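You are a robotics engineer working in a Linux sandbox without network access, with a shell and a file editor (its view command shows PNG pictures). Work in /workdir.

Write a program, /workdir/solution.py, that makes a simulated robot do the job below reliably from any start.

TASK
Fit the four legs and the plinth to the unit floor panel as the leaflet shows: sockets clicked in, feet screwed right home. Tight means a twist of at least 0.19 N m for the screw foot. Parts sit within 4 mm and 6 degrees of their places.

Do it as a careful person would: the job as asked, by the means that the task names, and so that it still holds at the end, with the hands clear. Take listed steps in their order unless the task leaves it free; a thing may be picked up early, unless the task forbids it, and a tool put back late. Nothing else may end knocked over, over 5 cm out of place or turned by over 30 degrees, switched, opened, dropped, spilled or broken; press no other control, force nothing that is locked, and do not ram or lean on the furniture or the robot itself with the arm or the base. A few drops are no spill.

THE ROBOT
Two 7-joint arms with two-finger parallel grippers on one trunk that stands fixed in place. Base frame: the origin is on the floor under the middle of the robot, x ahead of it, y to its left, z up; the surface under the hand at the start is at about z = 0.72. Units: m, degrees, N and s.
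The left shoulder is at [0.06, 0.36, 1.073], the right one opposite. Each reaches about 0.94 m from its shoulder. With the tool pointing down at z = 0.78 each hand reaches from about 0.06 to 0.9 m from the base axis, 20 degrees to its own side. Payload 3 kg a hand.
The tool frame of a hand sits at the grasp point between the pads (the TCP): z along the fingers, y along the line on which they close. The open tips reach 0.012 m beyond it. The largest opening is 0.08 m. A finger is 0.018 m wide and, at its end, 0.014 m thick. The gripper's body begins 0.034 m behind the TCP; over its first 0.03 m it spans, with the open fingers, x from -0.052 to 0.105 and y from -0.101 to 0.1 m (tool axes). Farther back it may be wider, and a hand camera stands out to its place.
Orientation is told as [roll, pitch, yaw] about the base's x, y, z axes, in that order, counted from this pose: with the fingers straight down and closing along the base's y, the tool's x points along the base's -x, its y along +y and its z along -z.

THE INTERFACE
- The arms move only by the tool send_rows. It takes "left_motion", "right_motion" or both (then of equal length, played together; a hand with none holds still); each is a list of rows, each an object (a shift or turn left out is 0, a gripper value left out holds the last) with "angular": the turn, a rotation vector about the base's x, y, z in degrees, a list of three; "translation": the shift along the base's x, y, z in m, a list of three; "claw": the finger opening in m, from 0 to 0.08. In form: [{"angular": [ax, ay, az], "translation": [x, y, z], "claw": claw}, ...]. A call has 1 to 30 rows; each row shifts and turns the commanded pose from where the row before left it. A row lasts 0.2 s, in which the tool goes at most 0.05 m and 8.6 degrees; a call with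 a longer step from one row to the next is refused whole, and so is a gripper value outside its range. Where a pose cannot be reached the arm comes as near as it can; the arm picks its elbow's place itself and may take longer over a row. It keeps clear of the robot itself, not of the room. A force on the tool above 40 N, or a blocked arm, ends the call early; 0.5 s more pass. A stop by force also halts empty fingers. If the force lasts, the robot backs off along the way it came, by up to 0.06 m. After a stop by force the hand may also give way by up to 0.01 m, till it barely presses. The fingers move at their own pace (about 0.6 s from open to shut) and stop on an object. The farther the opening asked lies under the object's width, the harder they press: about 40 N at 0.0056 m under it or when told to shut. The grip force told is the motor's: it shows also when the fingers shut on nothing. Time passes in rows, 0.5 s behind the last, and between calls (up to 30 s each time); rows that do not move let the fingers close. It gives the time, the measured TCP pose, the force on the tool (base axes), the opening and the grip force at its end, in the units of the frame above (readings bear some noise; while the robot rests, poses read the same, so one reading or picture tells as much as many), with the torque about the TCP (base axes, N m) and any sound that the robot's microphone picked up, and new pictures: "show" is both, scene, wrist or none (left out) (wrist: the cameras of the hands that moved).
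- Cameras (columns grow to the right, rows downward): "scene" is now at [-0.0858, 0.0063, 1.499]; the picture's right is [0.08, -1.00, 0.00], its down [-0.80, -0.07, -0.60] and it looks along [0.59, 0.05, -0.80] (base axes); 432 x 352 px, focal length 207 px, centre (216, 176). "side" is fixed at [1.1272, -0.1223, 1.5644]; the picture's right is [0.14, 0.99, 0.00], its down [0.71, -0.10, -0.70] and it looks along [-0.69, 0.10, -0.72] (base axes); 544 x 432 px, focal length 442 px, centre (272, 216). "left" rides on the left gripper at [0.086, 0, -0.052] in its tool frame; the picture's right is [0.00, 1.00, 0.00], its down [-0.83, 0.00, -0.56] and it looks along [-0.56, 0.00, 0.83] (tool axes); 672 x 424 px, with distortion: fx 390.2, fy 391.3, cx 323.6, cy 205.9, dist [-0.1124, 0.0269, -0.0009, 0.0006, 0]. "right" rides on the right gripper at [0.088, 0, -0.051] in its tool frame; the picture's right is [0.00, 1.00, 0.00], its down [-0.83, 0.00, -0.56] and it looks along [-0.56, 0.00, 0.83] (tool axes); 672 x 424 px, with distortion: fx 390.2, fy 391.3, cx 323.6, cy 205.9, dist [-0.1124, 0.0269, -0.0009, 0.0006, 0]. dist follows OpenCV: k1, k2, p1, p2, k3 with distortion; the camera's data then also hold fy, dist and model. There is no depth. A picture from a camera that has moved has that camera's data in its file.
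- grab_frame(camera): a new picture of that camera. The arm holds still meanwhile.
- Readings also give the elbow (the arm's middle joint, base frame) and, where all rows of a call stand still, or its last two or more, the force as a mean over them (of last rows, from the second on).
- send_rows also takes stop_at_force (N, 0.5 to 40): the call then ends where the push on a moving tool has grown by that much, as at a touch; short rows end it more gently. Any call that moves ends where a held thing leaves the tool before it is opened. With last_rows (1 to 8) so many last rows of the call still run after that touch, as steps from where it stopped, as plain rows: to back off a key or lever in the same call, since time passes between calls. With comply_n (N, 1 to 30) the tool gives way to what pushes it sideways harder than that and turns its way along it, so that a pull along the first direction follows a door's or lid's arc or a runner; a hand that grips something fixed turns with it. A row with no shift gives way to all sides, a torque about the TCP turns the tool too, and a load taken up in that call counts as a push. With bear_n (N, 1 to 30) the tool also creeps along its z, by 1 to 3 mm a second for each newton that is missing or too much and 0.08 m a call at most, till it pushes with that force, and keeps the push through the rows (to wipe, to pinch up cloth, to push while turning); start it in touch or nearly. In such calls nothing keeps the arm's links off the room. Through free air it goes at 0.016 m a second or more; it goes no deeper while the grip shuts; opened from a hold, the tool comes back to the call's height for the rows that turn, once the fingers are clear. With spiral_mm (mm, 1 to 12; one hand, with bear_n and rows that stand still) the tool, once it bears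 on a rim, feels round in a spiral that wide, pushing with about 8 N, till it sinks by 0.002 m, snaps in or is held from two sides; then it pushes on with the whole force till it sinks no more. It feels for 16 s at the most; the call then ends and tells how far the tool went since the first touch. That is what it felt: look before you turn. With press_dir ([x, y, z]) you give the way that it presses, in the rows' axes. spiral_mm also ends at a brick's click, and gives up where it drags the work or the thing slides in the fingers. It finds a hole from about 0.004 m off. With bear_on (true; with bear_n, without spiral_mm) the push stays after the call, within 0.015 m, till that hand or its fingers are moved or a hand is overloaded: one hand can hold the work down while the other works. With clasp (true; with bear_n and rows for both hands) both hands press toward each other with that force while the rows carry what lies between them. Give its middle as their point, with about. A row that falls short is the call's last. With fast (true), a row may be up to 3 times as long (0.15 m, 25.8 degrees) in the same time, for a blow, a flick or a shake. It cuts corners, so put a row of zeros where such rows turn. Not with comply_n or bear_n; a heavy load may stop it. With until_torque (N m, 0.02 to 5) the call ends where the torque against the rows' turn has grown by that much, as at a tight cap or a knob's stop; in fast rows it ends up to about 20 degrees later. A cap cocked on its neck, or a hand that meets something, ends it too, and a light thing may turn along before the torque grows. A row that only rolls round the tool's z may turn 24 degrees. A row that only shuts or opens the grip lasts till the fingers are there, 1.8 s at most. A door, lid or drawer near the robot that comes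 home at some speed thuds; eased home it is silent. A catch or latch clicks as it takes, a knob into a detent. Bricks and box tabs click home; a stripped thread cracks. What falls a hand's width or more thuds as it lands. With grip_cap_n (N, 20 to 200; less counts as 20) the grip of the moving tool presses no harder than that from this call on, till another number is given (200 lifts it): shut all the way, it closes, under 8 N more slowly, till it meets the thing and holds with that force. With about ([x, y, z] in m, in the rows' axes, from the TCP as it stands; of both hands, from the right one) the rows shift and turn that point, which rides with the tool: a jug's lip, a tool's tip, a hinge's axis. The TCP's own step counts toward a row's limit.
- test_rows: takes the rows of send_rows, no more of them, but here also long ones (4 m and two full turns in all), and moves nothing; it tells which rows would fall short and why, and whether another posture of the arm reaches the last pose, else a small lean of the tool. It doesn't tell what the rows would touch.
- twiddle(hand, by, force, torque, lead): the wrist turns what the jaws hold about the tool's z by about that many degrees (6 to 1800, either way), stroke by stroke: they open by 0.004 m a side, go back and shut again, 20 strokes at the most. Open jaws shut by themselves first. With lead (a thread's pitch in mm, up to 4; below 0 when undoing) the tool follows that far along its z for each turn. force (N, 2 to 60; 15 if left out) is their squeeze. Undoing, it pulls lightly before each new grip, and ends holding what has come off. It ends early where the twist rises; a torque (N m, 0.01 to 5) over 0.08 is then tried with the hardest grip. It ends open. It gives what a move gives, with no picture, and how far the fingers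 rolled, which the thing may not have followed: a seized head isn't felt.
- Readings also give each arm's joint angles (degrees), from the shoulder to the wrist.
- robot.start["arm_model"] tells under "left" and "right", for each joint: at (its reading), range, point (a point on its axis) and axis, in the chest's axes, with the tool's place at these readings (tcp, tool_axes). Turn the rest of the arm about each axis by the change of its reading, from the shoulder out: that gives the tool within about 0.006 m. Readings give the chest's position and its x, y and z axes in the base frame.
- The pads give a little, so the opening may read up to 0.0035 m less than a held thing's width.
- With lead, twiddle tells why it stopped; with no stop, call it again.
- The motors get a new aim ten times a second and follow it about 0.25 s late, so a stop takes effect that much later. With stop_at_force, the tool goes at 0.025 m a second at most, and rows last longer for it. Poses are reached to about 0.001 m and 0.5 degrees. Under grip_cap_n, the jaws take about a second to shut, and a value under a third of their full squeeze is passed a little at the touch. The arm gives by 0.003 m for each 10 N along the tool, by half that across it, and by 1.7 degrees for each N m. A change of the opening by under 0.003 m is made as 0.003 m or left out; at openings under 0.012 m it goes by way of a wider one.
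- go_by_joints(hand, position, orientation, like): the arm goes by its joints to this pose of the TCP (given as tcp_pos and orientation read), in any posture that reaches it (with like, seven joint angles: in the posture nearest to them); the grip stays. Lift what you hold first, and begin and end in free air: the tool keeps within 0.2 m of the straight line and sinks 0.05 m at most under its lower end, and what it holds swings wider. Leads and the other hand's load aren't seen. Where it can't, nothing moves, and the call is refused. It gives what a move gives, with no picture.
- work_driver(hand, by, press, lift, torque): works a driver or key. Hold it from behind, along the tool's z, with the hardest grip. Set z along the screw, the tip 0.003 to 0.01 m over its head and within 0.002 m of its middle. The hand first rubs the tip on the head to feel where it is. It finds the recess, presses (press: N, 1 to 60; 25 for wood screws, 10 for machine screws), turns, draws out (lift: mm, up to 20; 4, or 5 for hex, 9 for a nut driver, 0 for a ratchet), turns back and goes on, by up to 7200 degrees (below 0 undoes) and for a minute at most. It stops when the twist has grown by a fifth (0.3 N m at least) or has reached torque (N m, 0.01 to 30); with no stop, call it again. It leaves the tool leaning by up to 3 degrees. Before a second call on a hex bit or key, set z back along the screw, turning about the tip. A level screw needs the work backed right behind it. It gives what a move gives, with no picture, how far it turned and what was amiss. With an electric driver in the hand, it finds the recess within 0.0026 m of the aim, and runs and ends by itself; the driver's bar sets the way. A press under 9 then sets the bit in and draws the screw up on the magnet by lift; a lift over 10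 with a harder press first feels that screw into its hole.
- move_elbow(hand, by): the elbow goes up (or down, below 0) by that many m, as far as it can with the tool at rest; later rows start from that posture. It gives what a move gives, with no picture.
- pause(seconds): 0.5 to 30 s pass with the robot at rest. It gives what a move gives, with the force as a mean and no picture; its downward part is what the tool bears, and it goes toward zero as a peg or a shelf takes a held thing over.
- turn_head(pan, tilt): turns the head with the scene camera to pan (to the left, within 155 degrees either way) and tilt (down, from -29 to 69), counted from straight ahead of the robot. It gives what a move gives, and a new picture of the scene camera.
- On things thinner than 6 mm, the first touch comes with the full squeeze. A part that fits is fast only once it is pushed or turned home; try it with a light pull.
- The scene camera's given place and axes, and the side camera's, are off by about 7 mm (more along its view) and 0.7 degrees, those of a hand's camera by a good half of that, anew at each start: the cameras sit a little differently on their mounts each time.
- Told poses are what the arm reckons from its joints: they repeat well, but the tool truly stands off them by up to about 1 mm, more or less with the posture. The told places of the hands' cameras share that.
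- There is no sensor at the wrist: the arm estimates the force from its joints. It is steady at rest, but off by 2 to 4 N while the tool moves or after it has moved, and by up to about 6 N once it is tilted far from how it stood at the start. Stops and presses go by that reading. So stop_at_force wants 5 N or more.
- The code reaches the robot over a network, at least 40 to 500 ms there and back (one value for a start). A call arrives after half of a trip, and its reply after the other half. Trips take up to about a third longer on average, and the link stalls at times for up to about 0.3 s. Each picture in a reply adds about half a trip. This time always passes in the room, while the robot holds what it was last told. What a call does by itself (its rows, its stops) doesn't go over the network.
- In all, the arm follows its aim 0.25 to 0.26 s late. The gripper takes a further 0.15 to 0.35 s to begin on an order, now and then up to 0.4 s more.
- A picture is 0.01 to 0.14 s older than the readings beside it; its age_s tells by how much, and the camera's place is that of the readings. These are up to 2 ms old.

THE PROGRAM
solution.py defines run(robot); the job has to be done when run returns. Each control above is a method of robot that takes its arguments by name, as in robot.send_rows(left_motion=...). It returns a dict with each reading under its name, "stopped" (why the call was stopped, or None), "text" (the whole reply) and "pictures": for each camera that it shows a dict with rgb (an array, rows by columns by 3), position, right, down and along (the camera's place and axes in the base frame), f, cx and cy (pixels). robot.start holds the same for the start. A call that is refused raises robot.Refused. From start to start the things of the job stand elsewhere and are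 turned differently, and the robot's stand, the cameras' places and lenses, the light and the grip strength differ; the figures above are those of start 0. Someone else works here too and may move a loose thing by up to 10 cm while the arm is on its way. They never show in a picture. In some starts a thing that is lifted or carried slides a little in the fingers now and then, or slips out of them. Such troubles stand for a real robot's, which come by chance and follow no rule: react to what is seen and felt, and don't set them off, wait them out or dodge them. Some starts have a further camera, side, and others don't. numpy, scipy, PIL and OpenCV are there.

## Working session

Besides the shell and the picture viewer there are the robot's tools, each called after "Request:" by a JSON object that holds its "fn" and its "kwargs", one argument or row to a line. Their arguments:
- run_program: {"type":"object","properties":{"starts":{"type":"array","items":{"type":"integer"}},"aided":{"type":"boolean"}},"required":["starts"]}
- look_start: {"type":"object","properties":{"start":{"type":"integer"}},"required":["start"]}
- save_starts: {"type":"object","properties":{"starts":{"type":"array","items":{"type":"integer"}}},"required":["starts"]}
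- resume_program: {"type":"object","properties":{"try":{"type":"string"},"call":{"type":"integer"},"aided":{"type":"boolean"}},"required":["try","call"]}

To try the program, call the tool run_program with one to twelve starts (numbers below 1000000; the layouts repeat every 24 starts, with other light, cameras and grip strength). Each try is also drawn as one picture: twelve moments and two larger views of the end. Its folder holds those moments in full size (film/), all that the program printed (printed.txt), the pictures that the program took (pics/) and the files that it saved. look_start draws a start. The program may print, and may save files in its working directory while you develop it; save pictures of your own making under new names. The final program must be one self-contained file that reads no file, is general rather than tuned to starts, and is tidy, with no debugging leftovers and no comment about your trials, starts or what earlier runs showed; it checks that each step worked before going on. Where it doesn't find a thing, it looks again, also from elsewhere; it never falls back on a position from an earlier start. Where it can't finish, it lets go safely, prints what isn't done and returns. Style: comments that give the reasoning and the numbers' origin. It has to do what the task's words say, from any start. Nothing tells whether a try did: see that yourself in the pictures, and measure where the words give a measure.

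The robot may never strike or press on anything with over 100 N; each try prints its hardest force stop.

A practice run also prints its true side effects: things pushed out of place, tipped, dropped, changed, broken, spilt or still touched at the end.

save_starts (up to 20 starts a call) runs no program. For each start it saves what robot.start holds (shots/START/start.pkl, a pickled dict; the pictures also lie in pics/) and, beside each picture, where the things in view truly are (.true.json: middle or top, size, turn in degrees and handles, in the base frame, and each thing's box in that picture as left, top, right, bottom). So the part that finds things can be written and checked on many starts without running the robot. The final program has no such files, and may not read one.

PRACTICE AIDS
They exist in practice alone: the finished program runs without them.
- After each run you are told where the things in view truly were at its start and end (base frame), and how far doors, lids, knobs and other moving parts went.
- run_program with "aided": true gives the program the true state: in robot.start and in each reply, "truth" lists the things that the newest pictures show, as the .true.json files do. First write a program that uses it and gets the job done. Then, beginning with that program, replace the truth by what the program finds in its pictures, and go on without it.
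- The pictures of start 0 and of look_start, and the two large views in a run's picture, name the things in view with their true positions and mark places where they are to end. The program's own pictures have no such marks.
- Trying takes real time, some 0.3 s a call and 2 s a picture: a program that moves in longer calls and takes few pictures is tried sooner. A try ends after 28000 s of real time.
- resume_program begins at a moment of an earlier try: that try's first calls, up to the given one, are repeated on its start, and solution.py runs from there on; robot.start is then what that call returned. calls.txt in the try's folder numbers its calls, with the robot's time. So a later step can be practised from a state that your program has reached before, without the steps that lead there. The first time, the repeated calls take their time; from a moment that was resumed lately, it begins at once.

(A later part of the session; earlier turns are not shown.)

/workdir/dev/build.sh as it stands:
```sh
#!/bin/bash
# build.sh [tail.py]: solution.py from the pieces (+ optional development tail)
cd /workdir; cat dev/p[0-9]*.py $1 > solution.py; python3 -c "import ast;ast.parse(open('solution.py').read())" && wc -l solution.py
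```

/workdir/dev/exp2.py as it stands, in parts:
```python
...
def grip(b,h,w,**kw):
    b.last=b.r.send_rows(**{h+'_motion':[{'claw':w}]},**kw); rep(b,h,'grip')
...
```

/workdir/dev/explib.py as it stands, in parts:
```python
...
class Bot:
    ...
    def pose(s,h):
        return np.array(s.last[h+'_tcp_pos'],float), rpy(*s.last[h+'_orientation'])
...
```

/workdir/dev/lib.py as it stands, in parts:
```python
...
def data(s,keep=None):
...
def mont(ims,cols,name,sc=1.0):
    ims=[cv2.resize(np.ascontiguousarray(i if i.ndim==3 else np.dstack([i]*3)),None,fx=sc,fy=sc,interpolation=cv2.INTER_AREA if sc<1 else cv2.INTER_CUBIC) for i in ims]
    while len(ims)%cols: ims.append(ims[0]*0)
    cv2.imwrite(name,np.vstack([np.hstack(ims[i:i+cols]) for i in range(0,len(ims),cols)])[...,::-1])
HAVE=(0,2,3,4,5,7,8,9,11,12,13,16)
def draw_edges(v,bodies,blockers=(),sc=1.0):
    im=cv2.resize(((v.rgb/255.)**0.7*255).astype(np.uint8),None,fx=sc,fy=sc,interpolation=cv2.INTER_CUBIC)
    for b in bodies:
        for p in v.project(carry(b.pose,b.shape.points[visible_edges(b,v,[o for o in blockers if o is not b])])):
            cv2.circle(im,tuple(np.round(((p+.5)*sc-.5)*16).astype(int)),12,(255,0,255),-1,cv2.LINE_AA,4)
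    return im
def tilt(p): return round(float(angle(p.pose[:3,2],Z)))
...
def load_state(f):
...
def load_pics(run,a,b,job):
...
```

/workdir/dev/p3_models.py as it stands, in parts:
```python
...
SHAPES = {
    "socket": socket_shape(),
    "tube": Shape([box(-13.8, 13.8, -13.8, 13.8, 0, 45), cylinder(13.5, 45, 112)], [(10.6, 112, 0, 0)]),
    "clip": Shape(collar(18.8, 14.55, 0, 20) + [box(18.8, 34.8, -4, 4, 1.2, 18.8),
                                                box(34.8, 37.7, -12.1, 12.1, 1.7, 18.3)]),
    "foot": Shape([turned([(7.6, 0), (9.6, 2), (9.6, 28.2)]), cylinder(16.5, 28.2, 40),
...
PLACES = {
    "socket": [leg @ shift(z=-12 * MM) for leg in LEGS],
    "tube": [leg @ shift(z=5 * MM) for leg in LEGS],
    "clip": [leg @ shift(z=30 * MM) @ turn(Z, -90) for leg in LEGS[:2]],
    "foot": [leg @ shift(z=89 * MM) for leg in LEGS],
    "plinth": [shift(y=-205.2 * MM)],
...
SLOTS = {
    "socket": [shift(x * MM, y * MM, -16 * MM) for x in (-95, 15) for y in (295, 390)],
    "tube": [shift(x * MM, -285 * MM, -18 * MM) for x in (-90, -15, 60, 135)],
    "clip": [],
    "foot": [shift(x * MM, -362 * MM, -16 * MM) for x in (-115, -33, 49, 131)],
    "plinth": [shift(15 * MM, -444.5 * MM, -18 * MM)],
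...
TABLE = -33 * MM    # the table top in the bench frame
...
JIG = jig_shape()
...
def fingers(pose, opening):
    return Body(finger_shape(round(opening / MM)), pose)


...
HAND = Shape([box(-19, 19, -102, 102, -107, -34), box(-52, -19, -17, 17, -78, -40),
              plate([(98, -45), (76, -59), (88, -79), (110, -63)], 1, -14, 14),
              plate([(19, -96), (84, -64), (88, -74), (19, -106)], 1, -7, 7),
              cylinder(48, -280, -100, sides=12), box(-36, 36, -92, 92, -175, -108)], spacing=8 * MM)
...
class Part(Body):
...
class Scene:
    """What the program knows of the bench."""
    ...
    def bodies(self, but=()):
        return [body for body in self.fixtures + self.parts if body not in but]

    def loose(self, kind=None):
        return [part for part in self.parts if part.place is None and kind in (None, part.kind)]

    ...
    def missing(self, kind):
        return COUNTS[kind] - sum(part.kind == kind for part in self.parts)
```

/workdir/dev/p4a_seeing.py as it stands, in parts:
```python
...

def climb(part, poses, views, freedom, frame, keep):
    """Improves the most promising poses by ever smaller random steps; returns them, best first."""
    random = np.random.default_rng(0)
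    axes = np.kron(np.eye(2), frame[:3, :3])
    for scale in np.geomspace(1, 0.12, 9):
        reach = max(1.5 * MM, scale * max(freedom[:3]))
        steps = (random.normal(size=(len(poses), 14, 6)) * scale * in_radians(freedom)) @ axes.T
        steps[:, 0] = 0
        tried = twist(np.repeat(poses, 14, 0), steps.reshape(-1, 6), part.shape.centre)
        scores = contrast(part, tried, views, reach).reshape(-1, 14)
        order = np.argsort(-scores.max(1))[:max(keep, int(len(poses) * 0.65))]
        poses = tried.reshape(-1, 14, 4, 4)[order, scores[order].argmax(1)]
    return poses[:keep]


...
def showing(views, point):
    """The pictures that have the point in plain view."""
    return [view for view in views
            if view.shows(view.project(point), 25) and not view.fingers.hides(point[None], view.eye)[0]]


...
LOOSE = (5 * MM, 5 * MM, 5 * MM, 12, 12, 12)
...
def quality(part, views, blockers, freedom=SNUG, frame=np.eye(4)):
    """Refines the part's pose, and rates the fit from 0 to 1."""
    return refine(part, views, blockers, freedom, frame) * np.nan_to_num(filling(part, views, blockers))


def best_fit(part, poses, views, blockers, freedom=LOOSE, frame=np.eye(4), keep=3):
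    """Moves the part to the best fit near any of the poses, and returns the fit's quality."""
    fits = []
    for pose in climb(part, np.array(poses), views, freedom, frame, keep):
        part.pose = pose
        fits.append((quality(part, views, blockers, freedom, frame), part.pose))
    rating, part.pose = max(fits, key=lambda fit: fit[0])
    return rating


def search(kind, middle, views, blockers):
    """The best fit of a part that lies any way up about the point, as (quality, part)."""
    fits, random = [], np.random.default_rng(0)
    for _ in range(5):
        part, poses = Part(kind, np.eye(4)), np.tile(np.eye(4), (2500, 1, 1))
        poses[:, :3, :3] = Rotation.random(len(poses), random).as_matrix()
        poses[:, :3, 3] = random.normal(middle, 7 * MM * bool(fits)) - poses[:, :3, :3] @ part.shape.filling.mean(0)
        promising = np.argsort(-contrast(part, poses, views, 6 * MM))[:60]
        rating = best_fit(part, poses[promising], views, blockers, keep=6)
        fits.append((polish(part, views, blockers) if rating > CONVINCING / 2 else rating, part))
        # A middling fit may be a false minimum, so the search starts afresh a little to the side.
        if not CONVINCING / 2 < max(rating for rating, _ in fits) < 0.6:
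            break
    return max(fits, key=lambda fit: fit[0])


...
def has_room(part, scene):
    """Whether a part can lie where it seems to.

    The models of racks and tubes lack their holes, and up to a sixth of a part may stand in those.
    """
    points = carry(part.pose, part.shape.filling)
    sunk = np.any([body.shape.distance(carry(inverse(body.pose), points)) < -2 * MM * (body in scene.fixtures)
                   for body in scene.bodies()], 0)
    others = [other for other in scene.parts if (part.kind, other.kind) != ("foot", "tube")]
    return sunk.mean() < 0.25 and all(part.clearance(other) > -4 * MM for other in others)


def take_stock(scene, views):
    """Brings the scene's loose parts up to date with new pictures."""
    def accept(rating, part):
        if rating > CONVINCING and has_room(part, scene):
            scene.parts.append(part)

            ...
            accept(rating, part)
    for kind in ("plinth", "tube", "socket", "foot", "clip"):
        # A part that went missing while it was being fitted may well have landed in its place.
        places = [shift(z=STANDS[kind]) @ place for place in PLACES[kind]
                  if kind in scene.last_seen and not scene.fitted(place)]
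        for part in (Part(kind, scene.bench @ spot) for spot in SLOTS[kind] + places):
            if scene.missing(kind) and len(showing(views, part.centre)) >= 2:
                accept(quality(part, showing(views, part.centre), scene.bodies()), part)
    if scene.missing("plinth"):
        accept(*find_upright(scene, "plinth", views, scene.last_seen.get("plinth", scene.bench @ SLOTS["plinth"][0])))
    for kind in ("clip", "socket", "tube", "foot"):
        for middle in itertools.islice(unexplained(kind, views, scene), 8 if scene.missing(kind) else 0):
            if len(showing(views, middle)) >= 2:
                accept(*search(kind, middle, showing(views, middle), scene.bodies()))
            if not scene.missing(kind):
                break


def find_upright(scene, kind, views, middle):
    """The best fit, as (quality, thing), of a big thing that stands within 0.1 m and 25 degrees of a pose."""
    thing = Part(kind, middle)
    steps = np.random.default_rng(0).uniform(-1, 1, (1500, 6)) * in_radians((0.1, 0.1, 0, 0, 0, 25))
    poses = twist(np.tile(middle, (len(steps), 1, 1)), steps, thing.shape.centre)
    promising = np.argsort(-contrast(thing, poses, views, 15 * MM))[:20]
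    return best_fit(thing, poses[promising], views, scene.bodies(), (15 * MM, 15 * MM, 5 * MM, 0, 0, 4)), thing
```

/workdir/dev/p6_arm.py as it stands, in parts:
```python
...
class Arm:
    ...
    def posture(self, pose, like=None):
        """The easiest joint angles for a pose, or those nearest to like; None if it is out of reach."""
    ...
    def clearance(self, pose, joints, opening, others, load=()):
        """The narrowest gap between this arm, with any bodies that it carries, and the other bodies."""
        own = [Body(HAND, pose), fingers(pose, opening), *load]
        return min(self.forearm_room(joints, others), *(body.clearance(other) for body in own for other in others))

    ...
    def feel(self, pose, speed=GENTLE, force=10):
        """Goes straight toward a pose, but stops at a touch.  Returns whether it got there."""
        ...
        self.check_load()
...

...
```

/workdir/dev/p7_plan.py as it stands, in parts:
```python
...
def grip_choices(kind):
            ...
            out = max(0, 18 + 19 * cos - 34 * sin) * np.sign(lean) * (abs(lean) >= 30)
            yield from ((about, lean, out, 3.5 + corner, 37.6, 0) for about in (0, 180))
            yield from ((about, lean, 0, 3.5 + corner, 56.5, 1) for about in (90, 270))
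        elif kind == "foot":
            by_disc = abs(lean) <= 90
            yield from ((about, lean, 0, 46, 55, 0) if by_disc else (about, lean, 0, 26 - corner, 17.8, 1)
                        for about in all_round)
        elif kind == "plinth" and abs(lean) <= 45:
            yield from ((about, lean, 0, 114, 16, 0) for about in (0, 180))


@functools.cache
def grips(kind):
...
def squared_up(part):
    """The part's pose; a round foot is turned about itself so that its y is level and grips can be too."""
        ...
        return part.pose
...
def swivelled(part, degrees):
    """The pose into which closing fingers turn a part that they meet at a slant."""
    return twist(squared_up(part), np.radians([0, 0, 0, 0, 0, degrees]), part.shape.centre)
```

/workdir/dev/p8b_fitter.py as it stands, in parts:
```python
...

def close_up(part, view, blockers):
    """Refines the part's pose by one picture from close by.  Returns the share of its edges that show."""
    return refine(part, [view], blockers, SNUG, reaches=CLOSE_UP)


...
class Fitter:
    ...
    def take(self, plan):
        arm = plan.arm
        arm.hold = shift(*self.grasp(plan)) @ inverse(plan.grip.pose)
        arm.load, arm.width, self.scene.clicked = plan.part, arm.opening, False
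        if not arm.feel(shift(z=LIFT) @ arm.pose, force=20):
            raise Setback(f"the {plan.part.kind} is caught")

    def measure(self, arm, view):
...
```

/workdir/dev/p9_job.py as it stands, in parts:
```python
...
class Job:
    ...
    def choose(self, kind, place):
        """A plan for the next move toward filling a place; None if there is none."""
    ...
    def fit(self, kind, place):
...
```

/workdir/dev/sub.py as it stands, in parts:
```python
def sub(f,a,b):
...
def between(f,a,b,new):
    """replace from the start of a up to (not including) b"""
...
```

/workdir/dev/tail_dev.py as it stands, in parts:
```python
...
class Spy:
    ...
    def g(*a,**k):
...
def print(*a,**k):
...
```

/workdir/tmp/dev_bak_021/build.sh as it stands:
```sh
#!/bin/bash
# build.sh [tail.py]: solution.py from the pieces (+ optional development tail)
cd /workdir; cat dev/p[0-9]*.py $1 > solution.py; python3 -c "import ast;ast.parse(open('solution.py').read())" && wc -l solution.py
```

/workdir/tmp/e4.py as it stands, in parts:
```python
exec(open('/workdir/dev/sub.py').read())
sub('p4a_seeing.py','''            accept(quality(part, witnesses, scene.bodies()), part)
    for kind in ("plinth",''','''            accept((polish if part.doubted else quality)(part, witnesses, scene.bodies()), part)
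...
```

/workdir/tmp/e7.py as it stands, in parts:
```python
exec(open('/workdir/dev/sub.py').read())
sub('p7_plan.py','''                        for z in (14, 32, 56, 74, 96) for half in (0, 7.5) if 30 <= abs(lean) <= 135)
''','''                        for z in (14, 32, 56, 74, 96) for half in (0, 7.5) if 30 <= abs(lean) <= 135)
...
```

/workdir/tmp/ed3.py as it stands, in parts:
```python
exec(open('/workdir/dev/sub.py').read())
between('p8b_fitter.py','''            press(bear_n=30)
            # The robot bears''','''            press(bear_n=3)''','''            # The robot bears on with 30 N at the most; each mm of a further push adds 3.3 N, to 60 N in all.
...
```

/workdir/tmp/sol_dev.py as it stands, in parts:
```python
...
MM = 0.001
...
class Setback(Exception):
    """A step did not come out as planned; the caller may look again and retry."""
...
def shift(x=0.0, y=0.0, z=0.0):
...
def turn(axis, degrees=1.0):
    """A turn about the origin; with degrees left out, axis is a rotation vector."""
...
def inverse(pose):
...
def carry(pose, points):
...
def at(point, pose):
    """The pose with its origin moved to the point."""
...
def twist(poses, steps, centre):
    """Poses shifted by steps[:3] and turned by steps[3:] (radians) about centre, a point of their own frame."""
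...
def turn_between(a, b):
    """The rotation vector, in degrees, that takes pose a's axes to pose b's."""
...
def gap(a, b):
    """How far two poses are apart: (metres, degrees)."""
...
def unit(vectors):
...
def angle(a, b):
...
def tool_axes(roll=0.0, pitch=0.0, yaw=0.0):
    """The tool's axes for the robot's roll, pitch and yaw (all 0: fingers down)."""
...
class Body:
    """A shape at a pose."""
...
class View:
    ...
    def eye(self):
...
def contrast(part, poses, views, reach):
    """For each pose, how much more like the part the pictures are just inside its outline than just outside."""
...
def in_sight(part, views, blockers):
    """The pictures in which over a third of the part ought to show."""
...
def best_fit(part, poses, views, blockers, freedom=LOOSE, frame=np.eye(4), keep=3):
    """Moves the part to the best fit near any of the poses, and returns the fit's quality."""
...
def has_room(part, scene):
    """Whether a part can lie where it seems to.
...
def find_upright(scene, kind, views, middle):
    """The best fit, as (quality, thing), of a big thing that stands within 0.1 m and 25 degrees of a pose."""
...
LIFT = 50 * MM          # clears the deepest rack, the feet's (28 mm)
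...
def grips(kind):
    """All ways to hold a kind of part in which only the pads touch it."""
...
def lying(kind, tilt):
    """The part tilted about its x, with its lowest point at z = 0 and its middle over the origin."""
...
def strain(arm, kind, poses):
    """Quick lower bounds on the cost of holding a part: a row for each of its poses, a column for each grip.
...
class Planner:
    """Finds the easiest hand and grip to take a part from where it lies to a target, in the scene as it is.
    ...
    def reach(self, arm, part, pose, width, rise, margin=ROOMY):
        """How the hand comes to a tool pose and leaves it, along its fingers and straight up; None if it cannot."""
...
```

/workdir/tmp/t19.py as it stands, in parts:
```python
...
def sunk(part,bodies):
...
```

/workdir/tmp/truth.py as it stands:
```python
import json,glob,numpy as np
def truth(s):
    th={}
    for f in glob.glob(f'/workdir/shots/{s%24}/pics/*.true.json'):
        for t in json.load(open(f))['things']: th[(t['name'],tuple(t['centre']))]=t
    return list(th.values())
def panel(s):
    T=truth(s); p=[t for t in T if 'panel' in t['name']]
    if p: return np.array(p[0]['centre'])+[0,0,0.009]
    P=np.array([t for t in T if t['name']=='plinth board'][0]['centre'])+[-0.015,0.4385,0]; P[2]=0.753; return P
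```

View /workdir/tmp/a.png

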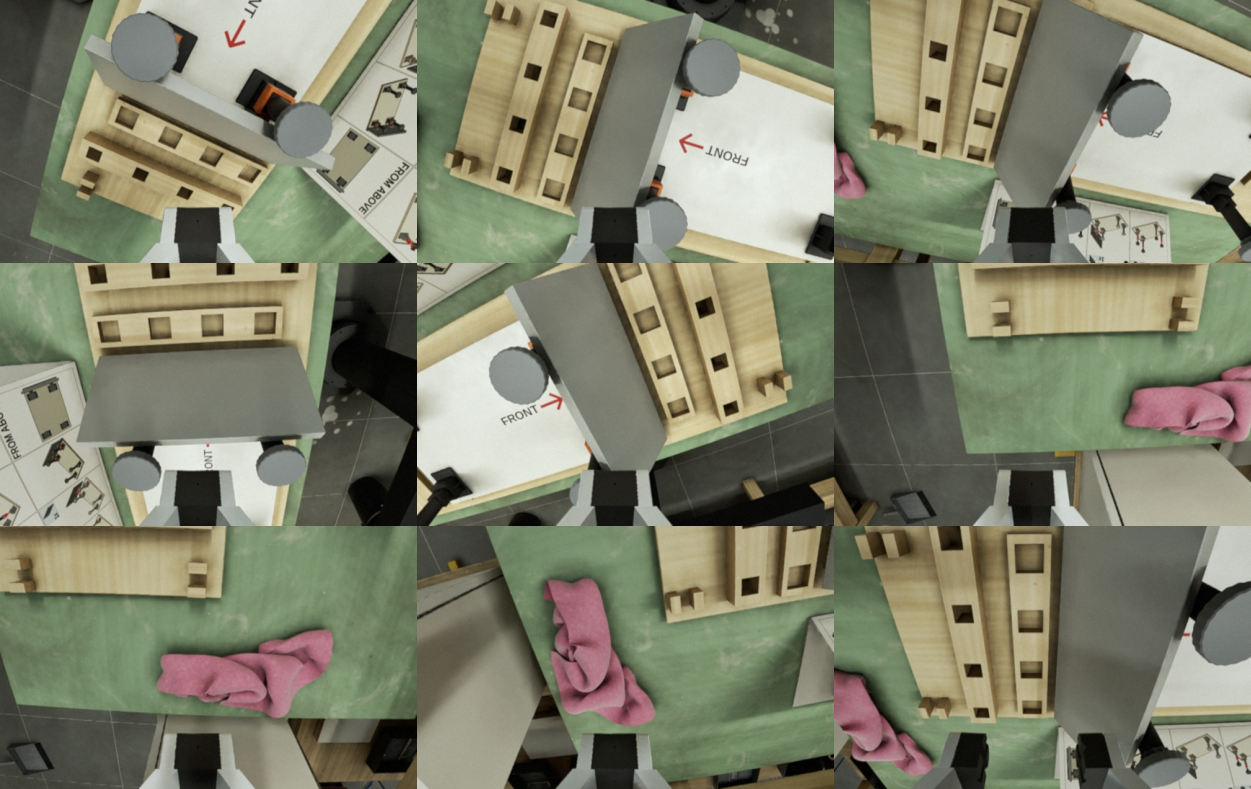

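```bash
cd /workdir; cat > tmp/lean1.py <<'EOF'
exec(open('/workdir/dev/lib.py').read())
job=load_state('/workdir/runs/027_start67/state_plinth0.pkl'); sc=job.scene
pl=sc.loose('plinth')[0]; print(inverse(sc.bench)@pl.pose); sc.parts.remove(pl)
def load(a,b):
    vs=load_pics('027_start67',a,b,job)
    for v in vs: v.fingers=fingers(v.fingers.pose,0.0)
    return vs
last=shift(0,0.17,0.06)@pl.pose
def find_leaning(scene,views,middle,seed,n=4000):
    random=np.random.default_rng(seed)
    thing=Part('plinth',middle)
    ground=at(np.r_[middle[:2,3],scene.bench[2,3]-0.01],turn(Z,np.degrees(np.arctan2(middle[1,0],middle[0,0]))))
    poses=np.array([ground@shift(x,y,z)@turn(Z,yaw)@lying('plinth',tilt) for x,y,z,yaw,tilt in random.uniform(-1,1,(n,5))*(0.1,0.12,0.02,20,90)])
    promising=np.argsort(-contrast(thing,poses,views,15*MM))[:30]
    return best_fit(thing,poses[promising],views,scene.bodies(),(15*MM,15*MM,10*MM,10,3,4),keep=6),thing
for name,vs in (('round',load(620,628)),('survey',load(630,644))):
    for seed in range(5):
        t=time.time(); q,p=find_leaning(sc,vs,last,seed)
        print(name,len(vs),'q%.2f'%q,carry(inverse(sc.bench),p.centre)*1000,(p.centre-(0.632,-0.166,0.802))*1000,turn_between(sc.bench,p.pose),has_room(p,sc),'%.1fs'%(time.time()-t))
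    if name=='round': mont([draw_edges(v,[p],sc.bodies()) for v in vs],3,'/workdir/tmp/a.png',0.62)
    q,p=find_upright(sc,'plinth',vs,last); print('upright q%.2f'%q,has_room(p,sc))
EOF
python3 tmp/lean1.py
```

```text
[[ 1.    0.   -0.    0.02]
 [-0.    1.   -0.   -0.44]
 [ 0.    0.    1.   -0.02]
 [ 0.    0.    0.    1.  ]]
round 5 q0.52 [   2.76 -202.47   49.88] [-6.6  -0.75  1.74] [-31.39  -0.19  -0.16] False 0.9s
round 5 q0.63 [   8.69 -202.24   49.02] [-0.68 -0.53  0.88] [-31.56  -0.02  -0.05] False 0.5s
round 5 q0.62 [   8.02 -202.26   49.2 ] [-1.35 -0.55  1.06] [-31.55  -0.16  -0.09] False 0.5s
round 5 q0.63 [   8.77 -202.25   49.01] [-0.59 -0.54  0.87] [-31.55   0.01  -0.05] False 0.5s
round 5 q0.64 [   8.44 -202.23   48.99] [-0.93 -0.52  0.86] [-31.55  -0.06  -0.07] False 0.5s
upright q0.09 True
survey 8 q0.77 [   8.   -250.08   67.72] [ -1.39 -48.37  19.58] [12.18  0.17  0.13] True 0.8s
survey 8 q0.49 [   7.06 -274.33   63.48] [ -2.32 -72.62  15.34] [32.02 -0.52 -0.3 ] True 0.6s
survey 8 q0.82 [   8.28 -215.82   59.58] [ -1.1  -14.11  11.45] [-17.    -0.03  -0.1 ] True 0.5s
survey 8 q0.79 [   8.25 -227.28   64.34] [ -1.13 -25.57  16.2 ] [-6.54  0.07  0.08] True 0.5s
survey 8 q0.73 [   3.04 -240.11   67.41] [ -6.34 -38.4   19.27] [ 3.81 -0.   -0.02] True 0.6s
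upright q0.73 True
```

```bash
cd /workdir; cat >> tmp/lean1.py <<'EOF'
print('-----')
vs=load(620,628); q,p=find_leaning(sc,vs,last,1)
print([(o.kind,round(p.clearance(o)*1000,1)) for o in sc.parts if p.clearance(o)<0.01], p.clearance(sc.fixtures[0]))
print('witness',len(in_sight(p,vs,sc.bodies())),len(in_sight(p,load(630,644),sc.bodies())))
sc.parts.append(p)
t=time.time(); plan=job.choose('plinth',PLACES['plinth'][0]); print(time.time()-t)
if plan: print(plan.arm.hand,plan.fitting,plan.cost,plan.grip.pose,plan.take,plan.put, inverse(p.pose)@plan.source)
for a in sc.arms:
    print(a.hand,strain(a,'plinth',[p.pose]).round(1))
    pl=Planner(sc)
    print([ (r and round(r.cost,1)) for r in (pl.reach(a,p,p.pose@g.pose,g.width,LIFT) for g in grips('plinth'))])
EOF
python3 tmp/lean1.py | sed -n '/-----/,$p'
```

```text
-----
[('clip', np.float64(6.1)), ('clip', np.float64(5.9)), ('tube', np.float64(-4.3)), ('foot', np.float64(-0.5)), ('foot', np.float64(-0.6)), ('tube', np.float64(-4.4))] -0.0021851941611882378
witness 5 1
0.8000874519348145
right True 5.534762557367917 [[ 0.97 -0.    0.26 -0.  ]
 [-0.   -1.   -0.    0.  ]
 [ 0.26  0.   -0.97  0.12]
 [ 0.    0.    0.    1.  ]] Reach(cost=np.float64(1.07820127875782), opening=0.038, behind=array([  32.86,   35.34,   -1.36,   92.92,  -30.31,   72.97, -113.  ]), above=array([  36.34,   33.15,   -9.27,   98.79,  -28.07,   67.37, -116.  ])) Reach(cost=np.float64(0.5752394915277131), opening=0.038, behind=array([  25.65,   10.43,   -6.07,  131.26,   -9.52,   24.53, -152.  ]), above=array([  22.31,   15.15,   -3.46,  128.08,  -10.2 ,   22.93, -152.  ])) [[ 0.91  0.36  0.22 -0.02]
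 [-0.36  0.93 -0.04  0.  ]
 [-0.22 -0.04  0.97  0.  ]
 [ 0.    0.    0.    1.  ]]
left [[2.4 2.9 3.4 2.4 2.9 3.4 3.2 3.7 3.1 3.6]]
[None, None, None, None, None, None, None, None, None, None]
right [[2.4 2.9 3.4 2.4 2.9 3.4 3.1 3.6 3.1 3.6]]
[None, None, None, None, None, None, None, None, None, None]
```

View /workdir/tmp/a.png

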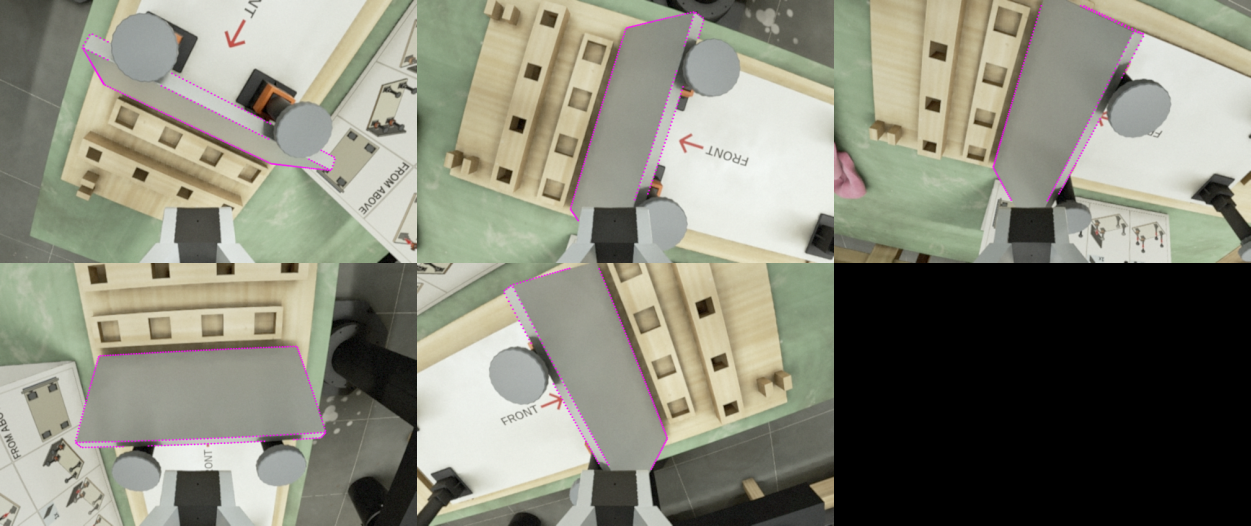

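```bash
cd /workdir; cat > tmp/lean2.py <<'EOF'
exec(open('/workdir/tmp/lean1.py').read().split("for name,vs")[0])
vs=load(620,628); q,p=find_leaning(sc,vs,last,1); sc.parts.append(p)
print(inverse(sc.bench)@p.pose*1000)
others=sc.bodies([p]); P=Body(SHAPES['plinth'],np.eye(4))
for lean in (0,8,15,22,30,-15):
  for z in (114,122,126,130):
    for x in (-8,0,8):
      row=[]
      for about in (0,180):
        g=turn(Z,about)@at((x*MM,0,z*MM),tool_axes(pitch=lean)); t=p.pose@g
        own=Body(HAND,g).clearance(P)
        row+=[round(min(Body(HAND,t).clearance(o) for o in others)*1000,1),[a.posture(t) is not None for a in sc.arms]]
      if own>0.002: print(lean,z,x,'own %.1f'%(own*1000),row)
EOF
python3 tmp/lean2.py | sed 's/np.float64//g'
```

```text
[[ 1.    0.   -0.    0.02]
 [-0.    1.   -0.   -0.44]
 [ 0.    0.    1.   -0.02]
 [ 0.    0.    0.    1.  ]]
[[1000.      0.98   -0.26    8.7 ]
 [  -0.7   852.08  523.4  -243.04]
 [   0.73 -523.4   852.09   -6.9 ]
 [   0.      0.      0.   1000.  ]]
0 114 -8 own 10.0 [(-5.0), [True, True], (-8.5), [True, True]]
0 114 0 own 10.0 [(-6.5), [True, True], (-6.5), [True, True]]
0 114 8 own 10.0 [(-14.5), [True, True], (-4.9), [True, True]]
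0 122 -8 own 18.0 [(-5.0), [True, True], (-3.1), [True, True]]
0 122 0 own 18.0 [(-6.5), [True, True], (-4.9), [True, True]]
0 122 8 own 18.0 [(-11.1), [True, True], (-4.9), [True, True]]
0 126 -8 own 22.0 [(-4.7), [True, True], (-0.5), [True, True]]
0 126 0 own 22.0 [(-5.9), [True, True], (-2.6), [True, True]]
0 126 8 own 22.0 [(-9.6), [True, True], (-4.5), [True, True]]
0 130 -8 own 26.0 [(-2.4), [True, True], (2.9), [True, True]]
0 130 0 own 26.0 [(-4.3), [True, True], (-1.4), [True, True]]
0 130 8 own 26.0 [(-5.8), [True, True], (-2.2), [True, True]]
8 114 -8 own 7.0 [(-6.7), [True, True], (-2.6), [True, True]]
8 114 0 own 7.0 [(-14.6), [True, True], (-4.9), [True, True]]
8 114 8 own 7.0 [(-11.5), [True, True], (-5.4), [True, True]]
8 122 -8 own 15.0 [(-5.6), [True, True], (2.6), [True, True]]
8 122 0 own 15.0 [(-13.4), [True, True], (1.3), [True, True]]
8 122 8 own 15.0 [(-12.6), [True, True], (-4.3), [True, True]]
8 126 -8 own 19.0 [(-5.0), [True, True], (6.2), [True, True]]
8 126 0 own 19.0 [(-12.3), [True, True], (3.0), [True, True]]
8 126 8 own 19.0 [(-12.1), [True, True], (-3.7), [True, True]]
8 130 -8 own 23.0 [(-4.5), [True, True], (9.7), [True, True]]
8 130 0 own 23.0 [(-9.6), [True, True], (4.7), [True, True]]
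8 130 8 own 23.0 [(-9.6), [True, True], (-3.2), [True, True]]
15 122 -8 own 9.2 [(-12.8), [True, True], (3.9), [True, True]]
15 122 0 own 9.2 [(-13.4), [True, True], (-3.8), [True, True]]
15 122 8 own 9.2 [(-11.1), [True, True], (-11.5), [True, True]]
15 126 -8 own 13.2 [(-11.8), [True, True], (4.9), [True, True]]
15 126 0 own 13.2 [(-14.5), [True, True], (-2.8), [True, True]]
15 126 8 own 13.2 [(-9.4), [True, True], (-10.5), [True, True]]
15 130 -8 own 17.2 [(-10.7), [True, True], (6.0), [True, True]]
15 130 0 own 17.2 [(-13.8), [True, True], (-1.7), [True, True]]
15 130 8 own 17.2 [(-8.4), [True, True], (-9.5), [True, True]]
22 126 -8 own 5.6 [(-14.9), [True, True], (-3.2), [True, True]]
22 126 0 own 5.6 [(-12.7), [True, True], (-10.6), [True, True]]
22 126 8 own 5.6 [(-11.5), [True, True], (-15.6), [True, True]]
22 130 -8 own 9.6 [(-15.8), [True, True], (-1.7), [True, True]]
22 130 0 own 9.6 [(-10.8), [True, True], (-9.1), [True, True]]
22 130 8 own 9.6 [(-9.4), [True, True], (-16.0), [True, True]]
-15 122 -8 own 2.1 [(-8.7), [True, True], (-3.8), [True, True]]
-15 122 0 own 2.1 [(-10.8), [True, True], (-8.5), [True, True]]
-15 122 8 own 2.1 [(-8.6), [True, True], (-8.9), [True, True]]
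-15 126 -8 own 6.1 [(-8.9), [True, True], (-3.7), [True, True]]
-15 126 0 own 6.1 [(-10.7), [True, True], (-8.2), [True, True]]
-15 126 8 own 6.1 [(-6.1), [True, True], (-9.7), [True, True]]
-15 130 -8 own 10.1 [(-7.6), [True, True], (-4.2), [True, True]]
-15 130 0 own 10.1 [(-9.8), [True, True], (-8.4), [True, True]]
-15 130 8 own 10.1 [(-5.1), [True, True], (-8.5), [True, True]]
```

```bash
cd /workdir; cp -r dev tmp/dev_bak_027; cat dev/sub.py; cat > tmp/e1.py <<'EOF'
exec(open('/workdir/dev/sub.py').read())
sub('p4a_seeing.py','''    if scene.missing("plinth"):
        accept(*find_upright(scene, "plinth", views, scene.last_seen.get("plinth", scene.bench @ SLOTS["plinth"][0])))
''','''    if scene.missing("plinth"):
        # It stands near where it was last, or it has slipped there and leans on something.
        stand = scene.bench @ SLOTS["plinth"][0]
        near = at(np.r_[scene.last_seen.get("plinth", stand)[:2, 3], stand[2, 3]], stand)
        accept(*max((find_standing(scene, "plinth", views, near, lean) for lean in (0, 90)), key=lambda fit: fit[0]))
''')
s=open('/workdir/dev/p4a_seeing.py').read()
i=s.index('def find_upright')
s=s[:i]+'''def find_standing(scene, kind, views, middle, lean=0):
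    """The best fit, as (quality, thing), of a big thing that stands within 0.1 m and 25 degrees of a pose.

    Where it may lean, by up to so many degrees, it may also stand on a rack or beside the board.
    """
    thing, spread = Part(kind, middle), (0.1, 0.1, 25 * MM * bool(lean), 25, lean)
    poses = np.array([middle @ shift(x, y, z) @ turn(Z, yaw) @ turn(X, tilt) for x, y, z, yaw, tilt
                      in np.random.default_rng(0).uniform(-1, 1, (6000 if lean else 2000, 5)) * spread])
    promising = np.argsort(-contrast(thing, poses, views, 15 * MM))[:30]
    freedom = (15 * MM, 15 * MM, 10 * MM, 10, 3, 4) if lean else (15 * MM, 15 * MM, 5 * MM, 0, 0, 4)
    rating = best_fit(thing, poses[promising], views, scene.bodies(), freedom, scene.bench, keep=6)
    # A lone edge at the border of the pictures fits any lean.
    return rating * (kind != "plinth" or len(showing(views, thing.centre)) >= 2), thing


'''
open('/workdir/dev/p4a_seeing.py','w').write(s)
sub('p8a_lookout.py','find_upright(','find_standing(')
sub('p4a_seeing.py','''    The models of racks and tubes lack their holes, and up to a sixth of a part may stand in those.
''','''    The models of racks and tubes lack their holes, and up to a sixth of a part may stand in those.
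    A leg gives way by its play, some 4 mm, to a plinth that leans on it.
''')
sub('p4a_seeing.py','''    return sunk.mean() < 0.25 and all(part.clearance(other) > -4 * MM for other in others)''',
'''    overlap = (8 if part.kind == "plinth" else 4) * MM
    return sunk.mean() < 0.25 and all(part.clearance(other) > -overlap for other in others)''')
sub('p7_plan.py','''            yield from ((about, lean, 0, 114, 16, 0) for about in (0, 180))
''','''            yield from ((about, lean, 0, 114, 16, 0) for about in (0, 180))
            # Where it leans on the legs, only a shallow grip keeps the hand clear of the feet.
            yield from ((about, lean / 3, x, 126, 16, 8) for about in (0, 180) for x in (-12, -6, 0, 6, 12))
''')
sub('p7_plan.py','''    """The pose into which closing fingers turn a part that they meet at a slant."""
    return twist(squared_up(part), np.radians([0, 0, 0, 0, 0, degrees]), part.shape.centre)''',
'''    """The pose into which closing fingers turn a part that they meet at a slant; the plinth has no room to."""
    return twist(squared_up(part), np.radians([0, 0, 0, 0, 0, degrees * (part.kind != "plinth")]), part.shape.centre)''')
sub('p8b_fitter.py','''        if not arm.feel(shift(z=LIFT) @ arm.pose, force=20):
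            raise Setback(f"the {plan.part.kind} is caught")
''','''        way = [move @ arm.pose for move in righting(plan.part)] if plan.part.kind == "plinth" else [arm.pose]
        if not all(arm.feel(pose, force=20) for pose in way[1:] + [shift(z=LIFT) @ way[-1]]):
            raise Setback(f"the {plan.part.kind} is caught")
''')
sub('p8b_fitter.py','''def close_up(part''','''def righting(part):
    """Moves, from none on, that swing a leaning part upright about its lowest edge in steps of 5 to 10 degrees.

    That gets its top out from under the feet.  Meanwhile the edge rises by 15 mm, out of any gap that would pinch it.
    """
    corners, up = carry(part.pose, part.shape.corners), part.pose[:3, 2]
    edge, lean = corners[np.argmin(corners[:, 2])], angle(up, Z)
    return [shift(*(edge + share * 15 * MM * Z)) @ turn(unit(np.cross(up, Z)), share * lean) @ shift(*-edge)
            for share in np.linspace(0, 1, 1 + int(lean / 5))]


def close_up(part''')
EOF
python3 tmp/e1.py; cat > tmp/lean3.py <<'EOF'
exec(open('/workdir/tmp/lean1.py').read().split("def find_leaning")[0])
print(len(grips('plinth')))
for name,vs in (('survey',load(630,644)),('round',load(620,628))):
  for dy in (0.1,0.17,0.22):
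    for p in sc.loose(): sc.parts.remove(p)
    sc.last_seen['plinth']=shift(0,dy,0.06)@pl.pose
    t=time.time(); take_stock(sc,vs); print(name,dy,'%.1fs'%(time.time()-t),[((p.centre-(0.632,-0.166,0.802))*1000,tilt(p)) for p in sc.loose()])
p=sc.loose()[0]
t=time.time(); plan=job.choose('plinth',PLACES['plinth'][0]); print(time.time()-t)
if plan: print(plan.arm.hand,plan.fitting,plan.cost,plan.grip.pose*1000,plan.take,plan.put, inverse(p.pose)@plan.source)
for m in righting(p):
    b=Body(p.shape,m@p.pose); print(tilt(b),[round(b.clearance(o)*1000,1) for o in sc.bodies([p]) if b.clearance(o)<0.01], round(min(Body(HAND,b.pose@plan.grip.pose).clearance(o) for o in sc.bodies([p]))*1000,1))
EOF
python3 tmp/lean3.py | sed 's/np.float64//g'
```

```text
def sub(f,a,b):
    f='/workdir/dev/'+f; s=open(f).read(); assert s.count(a)==1,(f,a,s.count(a)); open(f,'w').write(s.replace(a,b))
def between(f,a,b,new):
    """replace from the start of a up to (not including) b"""
    f='/workdir/dev/'+f; s=open(f).read(); assert s.count(a)==1,(f,a,s.count(a)); i=s.index(a); j=s.index(b,i+1) if b else len(s); open(f,'w').write(s[:i]+new+s[j:])
[[ 1.    0.   -0.    0.02]
 [-0.    1.   -0.   -0.44]
 [ 0.    0.    1.   -0.02]
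 [ 0.    0.    0.    1.  ]]
220
survey 0.1 1.9s []
survey 0.17 1.2s []
survey 0.22 1.2s []
round 0.1 1.2s []
round 0.17 1.1s [(array([-0.88, -0.53,  0.86]), 32)]
round 0.22 1.1s [(array([-17.13,  -0.68,   1.42]), 31)]
0.6770713329315186
right True 11.288255292526912 [[-984.81    0.   -173.65  -12.  ]
 [   0.   1000.      0.      0.  ]
 [ 173.65    0.   -984.81  126.  ]
 [   0.      0.      0.   1000.  ]] Reach(cost=(0.6891462611917091), opening=0.038, behind=array([ 28.33,  36.  ,   3.43,  88.95, -22.57,  82.28,  43.  ]), above=array([ 33.48,  31.8 ,  -5.62,  97.8 , -19.5 ,  76.23,  40.  ])) Reach(cost=(0.0011656763265403137), opening=0.038, behind=array([ 17.84,  20.66,   0.07, 107.49,   3.46,  61.42,  16.  ]), above=array([ 18.51,  20.66,  -0.23, 111.1 ,   3.79,  57.8 ,  16.  ])) [[1. 0. 0. 0.]
 [0. 1. 0. 0.]
 [0. 0. 1. 0.]
 [0. 0. 0. 1.]]
31 [(-1.8), (6.6), (6.3), (-4.1), (-0.3), (-0.4), (-4.3)] 9.5
26 [(0.7), (5.7), (3.0), (3.1), (5.4)] 13.8
21 [(3.2), (5.7), (5.9)] 15.2
16 [(5.1)] 19.0
10 [(5.9)] 19.4
5 [(6.2)] 21.7
0 [(6.2)] 30.0
```

```bash
cd /workdir; cat > tmp/e2.py <<'EOF'
exec(open('/workdir/dev/sub.py').read())
between('p4a_seeing.py','def best_fit(','def search(','''def best_of(part, poses, views, blockers, freedom=LOOSE, frame=np.eye(4)):
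    """Refines each of the poses, moves the part to the best of them, and returns that fit's quality."""
    fits = []
    for part.pose in poses:
        fits.append((quality(part, views, blockers, freedom, frame), part.pose))
    rating, part.pose = max(fits, key=lambda fit: fit[0])
    return rating


''')
sub('p4a_seeing.py','''        rating = best_fit(part, poses[promising], views, blockers, keep=6)
''','''        rating = best_of(part, climb(part, poses[promising], views, LOOSE), views, blockers)
''')
sub('p4a_seeing.py','''    fits = []
    for part.pose in offers:
        fits.append((quality(part, views, blockers, LOOSE), part.pose))
    part.pose = max(fits, key=lambda fit: fit[0])[1]
    return quality(part, views, blockers)
''','''    best_of(part, offers, views, blockers)
    return quality(part, views, blockers)
''')
sub('p4a_seeing.py','''def climb(part, poses, views, freedom, frame, keep):
    """Improves the most promising poses by ever smaller random steps; returns them, best first."""''',
'''def climb(part, poses, views, freedom, frame=np.eye(4), keep=6):
    """Improves the most promising poses by ever smaller random steps; returns the best few."""''')
between('p4a_seeing.py','def find_standing',None,'''def find_standing(scene, kind, views, middle, lean=0):
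    """The best fit, as (quality, thing), of a big thing that stands within 0.13 m and 25 degrees of a pose.

    Where it may lean, by up to so many degrees, it may also stand on a rack or beside the board.
    """
    thing, blockers, spread = Part(kind, middle), scene.bodies(), (0.1, 0.13, 25 * MM * bool(lean), 25, lean)
    poses = np.array([middle @ shift(x, y, z) @ turn(Z, yaw) @ turn(X, tilt) for x, y, z, yaw, tilt
                      in np.random.default_rng(0).uniform(-1, 1, (9000 if lean else 2500, 5)) * spread])
    promising = np.argsort(-contrast(thing, poses, views, 15 * MM))[:50]
    freedom = (15 * MM, 15 * MM, 10 * MM, 10, 3, 4) if lean else (15 * MM, 15 * MM, 5 * MM, 0, 0, 4)
    best_of(thing, climb(thing, poses[promising], views, freedom, middle), views, blockers, freedom, middle)
    # Its short ends weigh little, so the fit starts again from places along its length.
    offers = [thing.pose @ shift(x=step * MM) for step in range(-42, 43, 6)]
    rating = best_of(thing, offers, views, blockers, freedom, middle)
    # A lone edge at the border of the pictures would fit any lean.
    return rating * (kind != "plinth" or len(showing(views, thing.centre)) >= 2), thing


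''')
EOF
python3 tmp/e2.py; grep -n "best_fit" dev/*.py; sed -i 's/for dy in (0.1,0.17,0.22)/for dy in (0.07,0.1,0.13,0.15,0.17,0.2,0.22,0.25,0.28)/; s/shift(0,dy,0.06)/shift(np.sin(dy*100)*.04,dy,0.06)/' tmp/lean3.py; python3 tmp/lean3.py | sed 's/np.float64//g' | head -24
cat > tmp/lean4.py <<'EOF'
exec(open('/workdir/dev/lib.py').read())
for s in HAVE:
    d=data(s); sc=Scene(); sc.bench=d['bench']; sc.fixtures=[Body(JIG,sc.bench)]; vs=d['views']['left']+d['views']['right']
    b,L,ps=pickle.load(open(f'/workdir/tmp/scene{s}.pkl','rb')); sc.parts=[Part(*p) for p in ps]
    t=time.time(); q,l=find_standing(sc,'leaflet',vs,sc.bench@shift(0.235,-0.03,TABLE)); out=[s,len(vs),'leaflet q%.2f'%q,np.round(gap(l.pose,L)*np.array([1000,1]),1),'%.1fs'%(time.time()-t)]
    pl=sc.loose('plinth')[0]; sc.parts.remove(pl)
    for lean in (0,90):
        t=time.time(); q,p=find_standing(sc,'plinth',vs,shift(0.06,-0.07)@sc.bench@SLOTS['plinth'][0],lean); out+=['| q%.2f'%q,np.round(gap(p.pose,pl.pose)*np.array([1000,1]),1),'%.1fs'%(time.time()-t)]
    print(*out)
EOF
python3 tmp/lean4.py
```

```text
[[ 1.    0.   -0.    0.02]
 [-0.    1.   -0.   -0.44]
 [ 0.    0.    1.   -0.02]
 [ 0.    0.    0.    1.  ]]
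220
survey 0.07 3.2s []
survey 0.1 2.8s []
survey 0.13 2.8s []
survey 0.15 2.8s []
survey 0.17 2.8s []
survey 0.2 2.8s []
survey 0.22 2.8s []
survey 0.25 2.7s []
survey 0.28 2.9s [(array([ -0.28,  21.7 , -48.98]), 91)]
round 0.07 2.9s [(array([-0.79, -0.53,  0.85]), 32)]
round 0.1 2.9s [(array([-0.8 , -0.53,  0.85]), 32)]
round 0.13 2.9s [(array([-0.79, -0.53,  0.85]), 32)]
round 0.15 2.8s [(array([-0.79, -0.53,  0.85]), 32)]
round 0.17 2.7s [(array([-0.79, -0.53,  0.85]), 32)]
round 0.2 2.9s [(array([-0.77, -0.53,  0.86]), 32)]
round 0.22 2.8s [(array([-0.77, -0.53,  0.86]), 32)]
round 0.25 2.9s [(array([-0.78, -0.53,  0.86]), 32)]
round 0.28 2.9s [(array([-0.78, -0.53,  0.86]), 32)]
0.7622981071472168
0 16 leaflet q0.57 [2.1 0.1] 2.0s | q0.52 [0.3 0.1] 3.0s | q0.52 [0.1 0. ] 3.4s
2 16 leaflet q0.70 [2.8 0.1] 2.1s | q0.60 [0.3 0.2] 2.6s | q0.61 [0.1 0. ] 3.2s
3 16 leaflet q0.71 [2.3 0. ] 2.1s | q0.60 [0.3 0.2] 2.9s | q0.61 [0.1 0. ] 3.4s
4 14 leaflet q0.70 [3.7 0. ] 2.0s | q0.57 [0.3 0.1] 2.2s | q0.55 [0. 0.] 3.1s
5 16 leaflet q0.64 [3. 0.] 2.2s | q0.60 [0.3 0.2] 2.9s | q0.61 [0.1 0. ] 3.7s
7 16 leaflet q0.66 [4.8 0.3] 2.2s | q0.60 [0.3 0.2] 2.9s | q0.61 [0. 0.] 3.3s
8 16 leaflet q0.62 [2.6 0.2] 2.2s | q0.57 [0.4 0.3] 2.8s | q0.59 [0.1 0. ] 3.5s
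9 14 leaflet q0.65 [4.5 0.2] 1.9s | q0.59 [0.4 0.2] 2.6s | q0.61 [0. 0.] 3.3s
11 16 leaflet q0.62 [4.8 0.3] 2.2s | q0.53 [0.3 0.2] 3.0s | q0.54 [0.1 0. ] 3.6s
12 16 leaflet q0.63 [3.7 0.2] 2.2s | q0.57 [0.5 0.3] 2.9s | q0.59 [0. 0.] 3.4s
13 16 leaflet q0.65 [2.2 0. ] 2.2s | q0.59 [0.3 0.2] 3.0s | q0.59 [0.2 0. ] 3.6s
16 16 leaflet q0.67 [2.1 0. ] 2.3s | q0.55 [0.4 0.2] 3.0s | q0.56 [0.1 0. ] 3.9s
```

```bash
cd /workdir; cat > tmp/e3.py <<'EOF'
exec(open('/workdir/dev/sub.py').read())
between('p4a_seeing.py','        # It stands near where it was last','    for kind in ("clip", "socket", "tube", "foot"):','''        # It stands near where it was last, or has slipped and leans on something, there or at the legs.
        stand = scene.bench @ SLOTS["plinth"][0]
        last = at(np.r_[scene.last_seen.get("plinth", stand)[:2, 3], stand[2, 3]], stand)
        tries = (last, 0), (last, 50), (scene.bench @ PLACES["plinth"][0], 50)
        accept(*max((find_standing(scene, "plinth", views, *where) for where in tries), key=lambda fit: fit[0]))
''')
sub('p4a_seeing.py','(9000 if lean else 2500, 5)','(6000 if lean else 2500, 5)')
EOF
python3 tmp/e3.py;  python3 tmp/lean3.py | sed 's/np.float64//g' | sed -n 5,24p; echo '{"views":1,"limit":5400,"quiet":1,"resume":"runs/027_start67/state_plinth0.pkl"}' > dev/cfg.json; dev/build.sh dev/tail_dev.py
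```

```text
220
survey 0.07 5.1s []
survey 0.1 4.5s []
survey 0.13 4.5s []
survey 0.15 4.3s []
survey 0.17 4.4s []
survey 0.2 4.4s []
survey 0.22 4.4s []
survey 0.25 4.5s []
survey 0.28 4.3s []
round 0.07 4.6s [(array([-0.79, -0.53,  0.85]), 32)]
round 0.1 4.4s [(array([-0.79, -0.53,  0.85]), 32)]
round 0.13 4.2s [(array([-0.79, -0.53,  0.85]), 32)]
round 0.15 4.2s [(array([-0.79, -0.53,  0.85]), 32)]
round 0.17 3.9s [(array([-0.8 , -0.53,  0.85]), 32)]
round 0.2 3.9s [(array([-0.79, -0.53,  0.85]), 32)]
round 0.22 4.2s [(array([-0.79, -0.53,  0.86]), 32)]
round 0.25 4.2s [(array([-0.79, -0.53,  0.85]), 32)]
round 0.28 4.1s [(array([-0.79, -0.53,  0.85]), 32)]
0.7592048645019531
2086 solution.py
```

Request:
{"fn": "resume_program", "kwargs": {
  "try": "027_start67",
  "call": 562
}}

```text
start 67: the program ran to its end; ended at 1655 s after 293 calls; force stops 0; side effects: none; picture: runs/028_start67/film.png
truly, at the start (base frame, m): leg tube middle [0.471, -0.231, 0.791], turned 175.0 degrees; leg tube middle [0.608, -0.248, 0.791], turned -90.0 degrees; leg tube middle [0.683, -0.248, 0.791], turned -90.0 degrees; leg tube middle [0.758, -0.248, 0.791], turned -90.0 degrees; plinth clip middle [0.736, 0.486, 0.745], turned 129.0 degrees; plinth clip middle [0.748, 0.351, 0.745], turned -92.0 degrees; plinth board middle [0.638, -0.402, 0.804], turned -90.0 degrees; leg socket middle [0.528, 0.427, 0.757], turned -90.0 degrees; screw foot middle [0.461, -0.331, 0.76], turned 60.0 degrees; leg socket middle [0.528, 0.332, 0.757], turned -90.0 degrees; screw foot middle [0.59, -0.325, 0.762], turned -90.0 degrees; leg socket middle [0.638, 0.427, 0.757], turned -90.0 degrees; screw foot middle [0.672, -0.325, 0.762], turned -90.0 degrees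; leg socket middle [0.638, 0.332, 0.757], turned -90.0 degrees; screw foot middle [0.754, -0.325, 0.762], turned -90.0 degrees; unit floor panel middle [0.623, 0.037, 0.744], turned -90.0 degrees
truly, at the end (base frame, m): leg tube middle [0.705, 0.222, 0.814], turned 179.0 degrees; leg tube middle [0.541, -0.119, 0.814], turned -90.0 degrees; leg tube middle [0.541, 0.221, 0.814], turned -91.0 degrees; leg tube middle [0.705, -0.119, 0.814], turned -90.0 degrees; plinth clip middle [0.541, -0.128, 0.793], turned -90.0 degrees; plinth clip middle [0.705, -0.128, 0.793], turned -90.0 degrees; plinth board middle [0.623, -0.163, 0.822], turned -90.0 degrees; leg socket middle [0.541, 0.222, 0.762], turned -90.0 degrees; screw foot middle [0.705, 0.222, 0.867], turned 121.0 degrees; leg socket middle [0.705, 0.222, 0.762], turned -90.0 degrees; screw foot middle [0.705, -0.119, 0.867], turned -78.0 degrees; leg socket middle [0.705, -0.118, 0.763], turned -90.0 degrees; screw foot middle [0.541, 0.221, 0.867], turned -44.0 degrees; leg socket middle [0.541, -0.118, 0.763], turned -90.0 degrees; screw foot middle [0.541, -0.119, 0.867], turned -80.0 degrees
truly, parts that move: vice handle turns from 0 (shut) to 5040 (open) degrees: 1440 at the start, 1440 to 1440 on the way, 1440 at the end
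fitted 15 calls 846 t 1655 real 525 cpu 80
```

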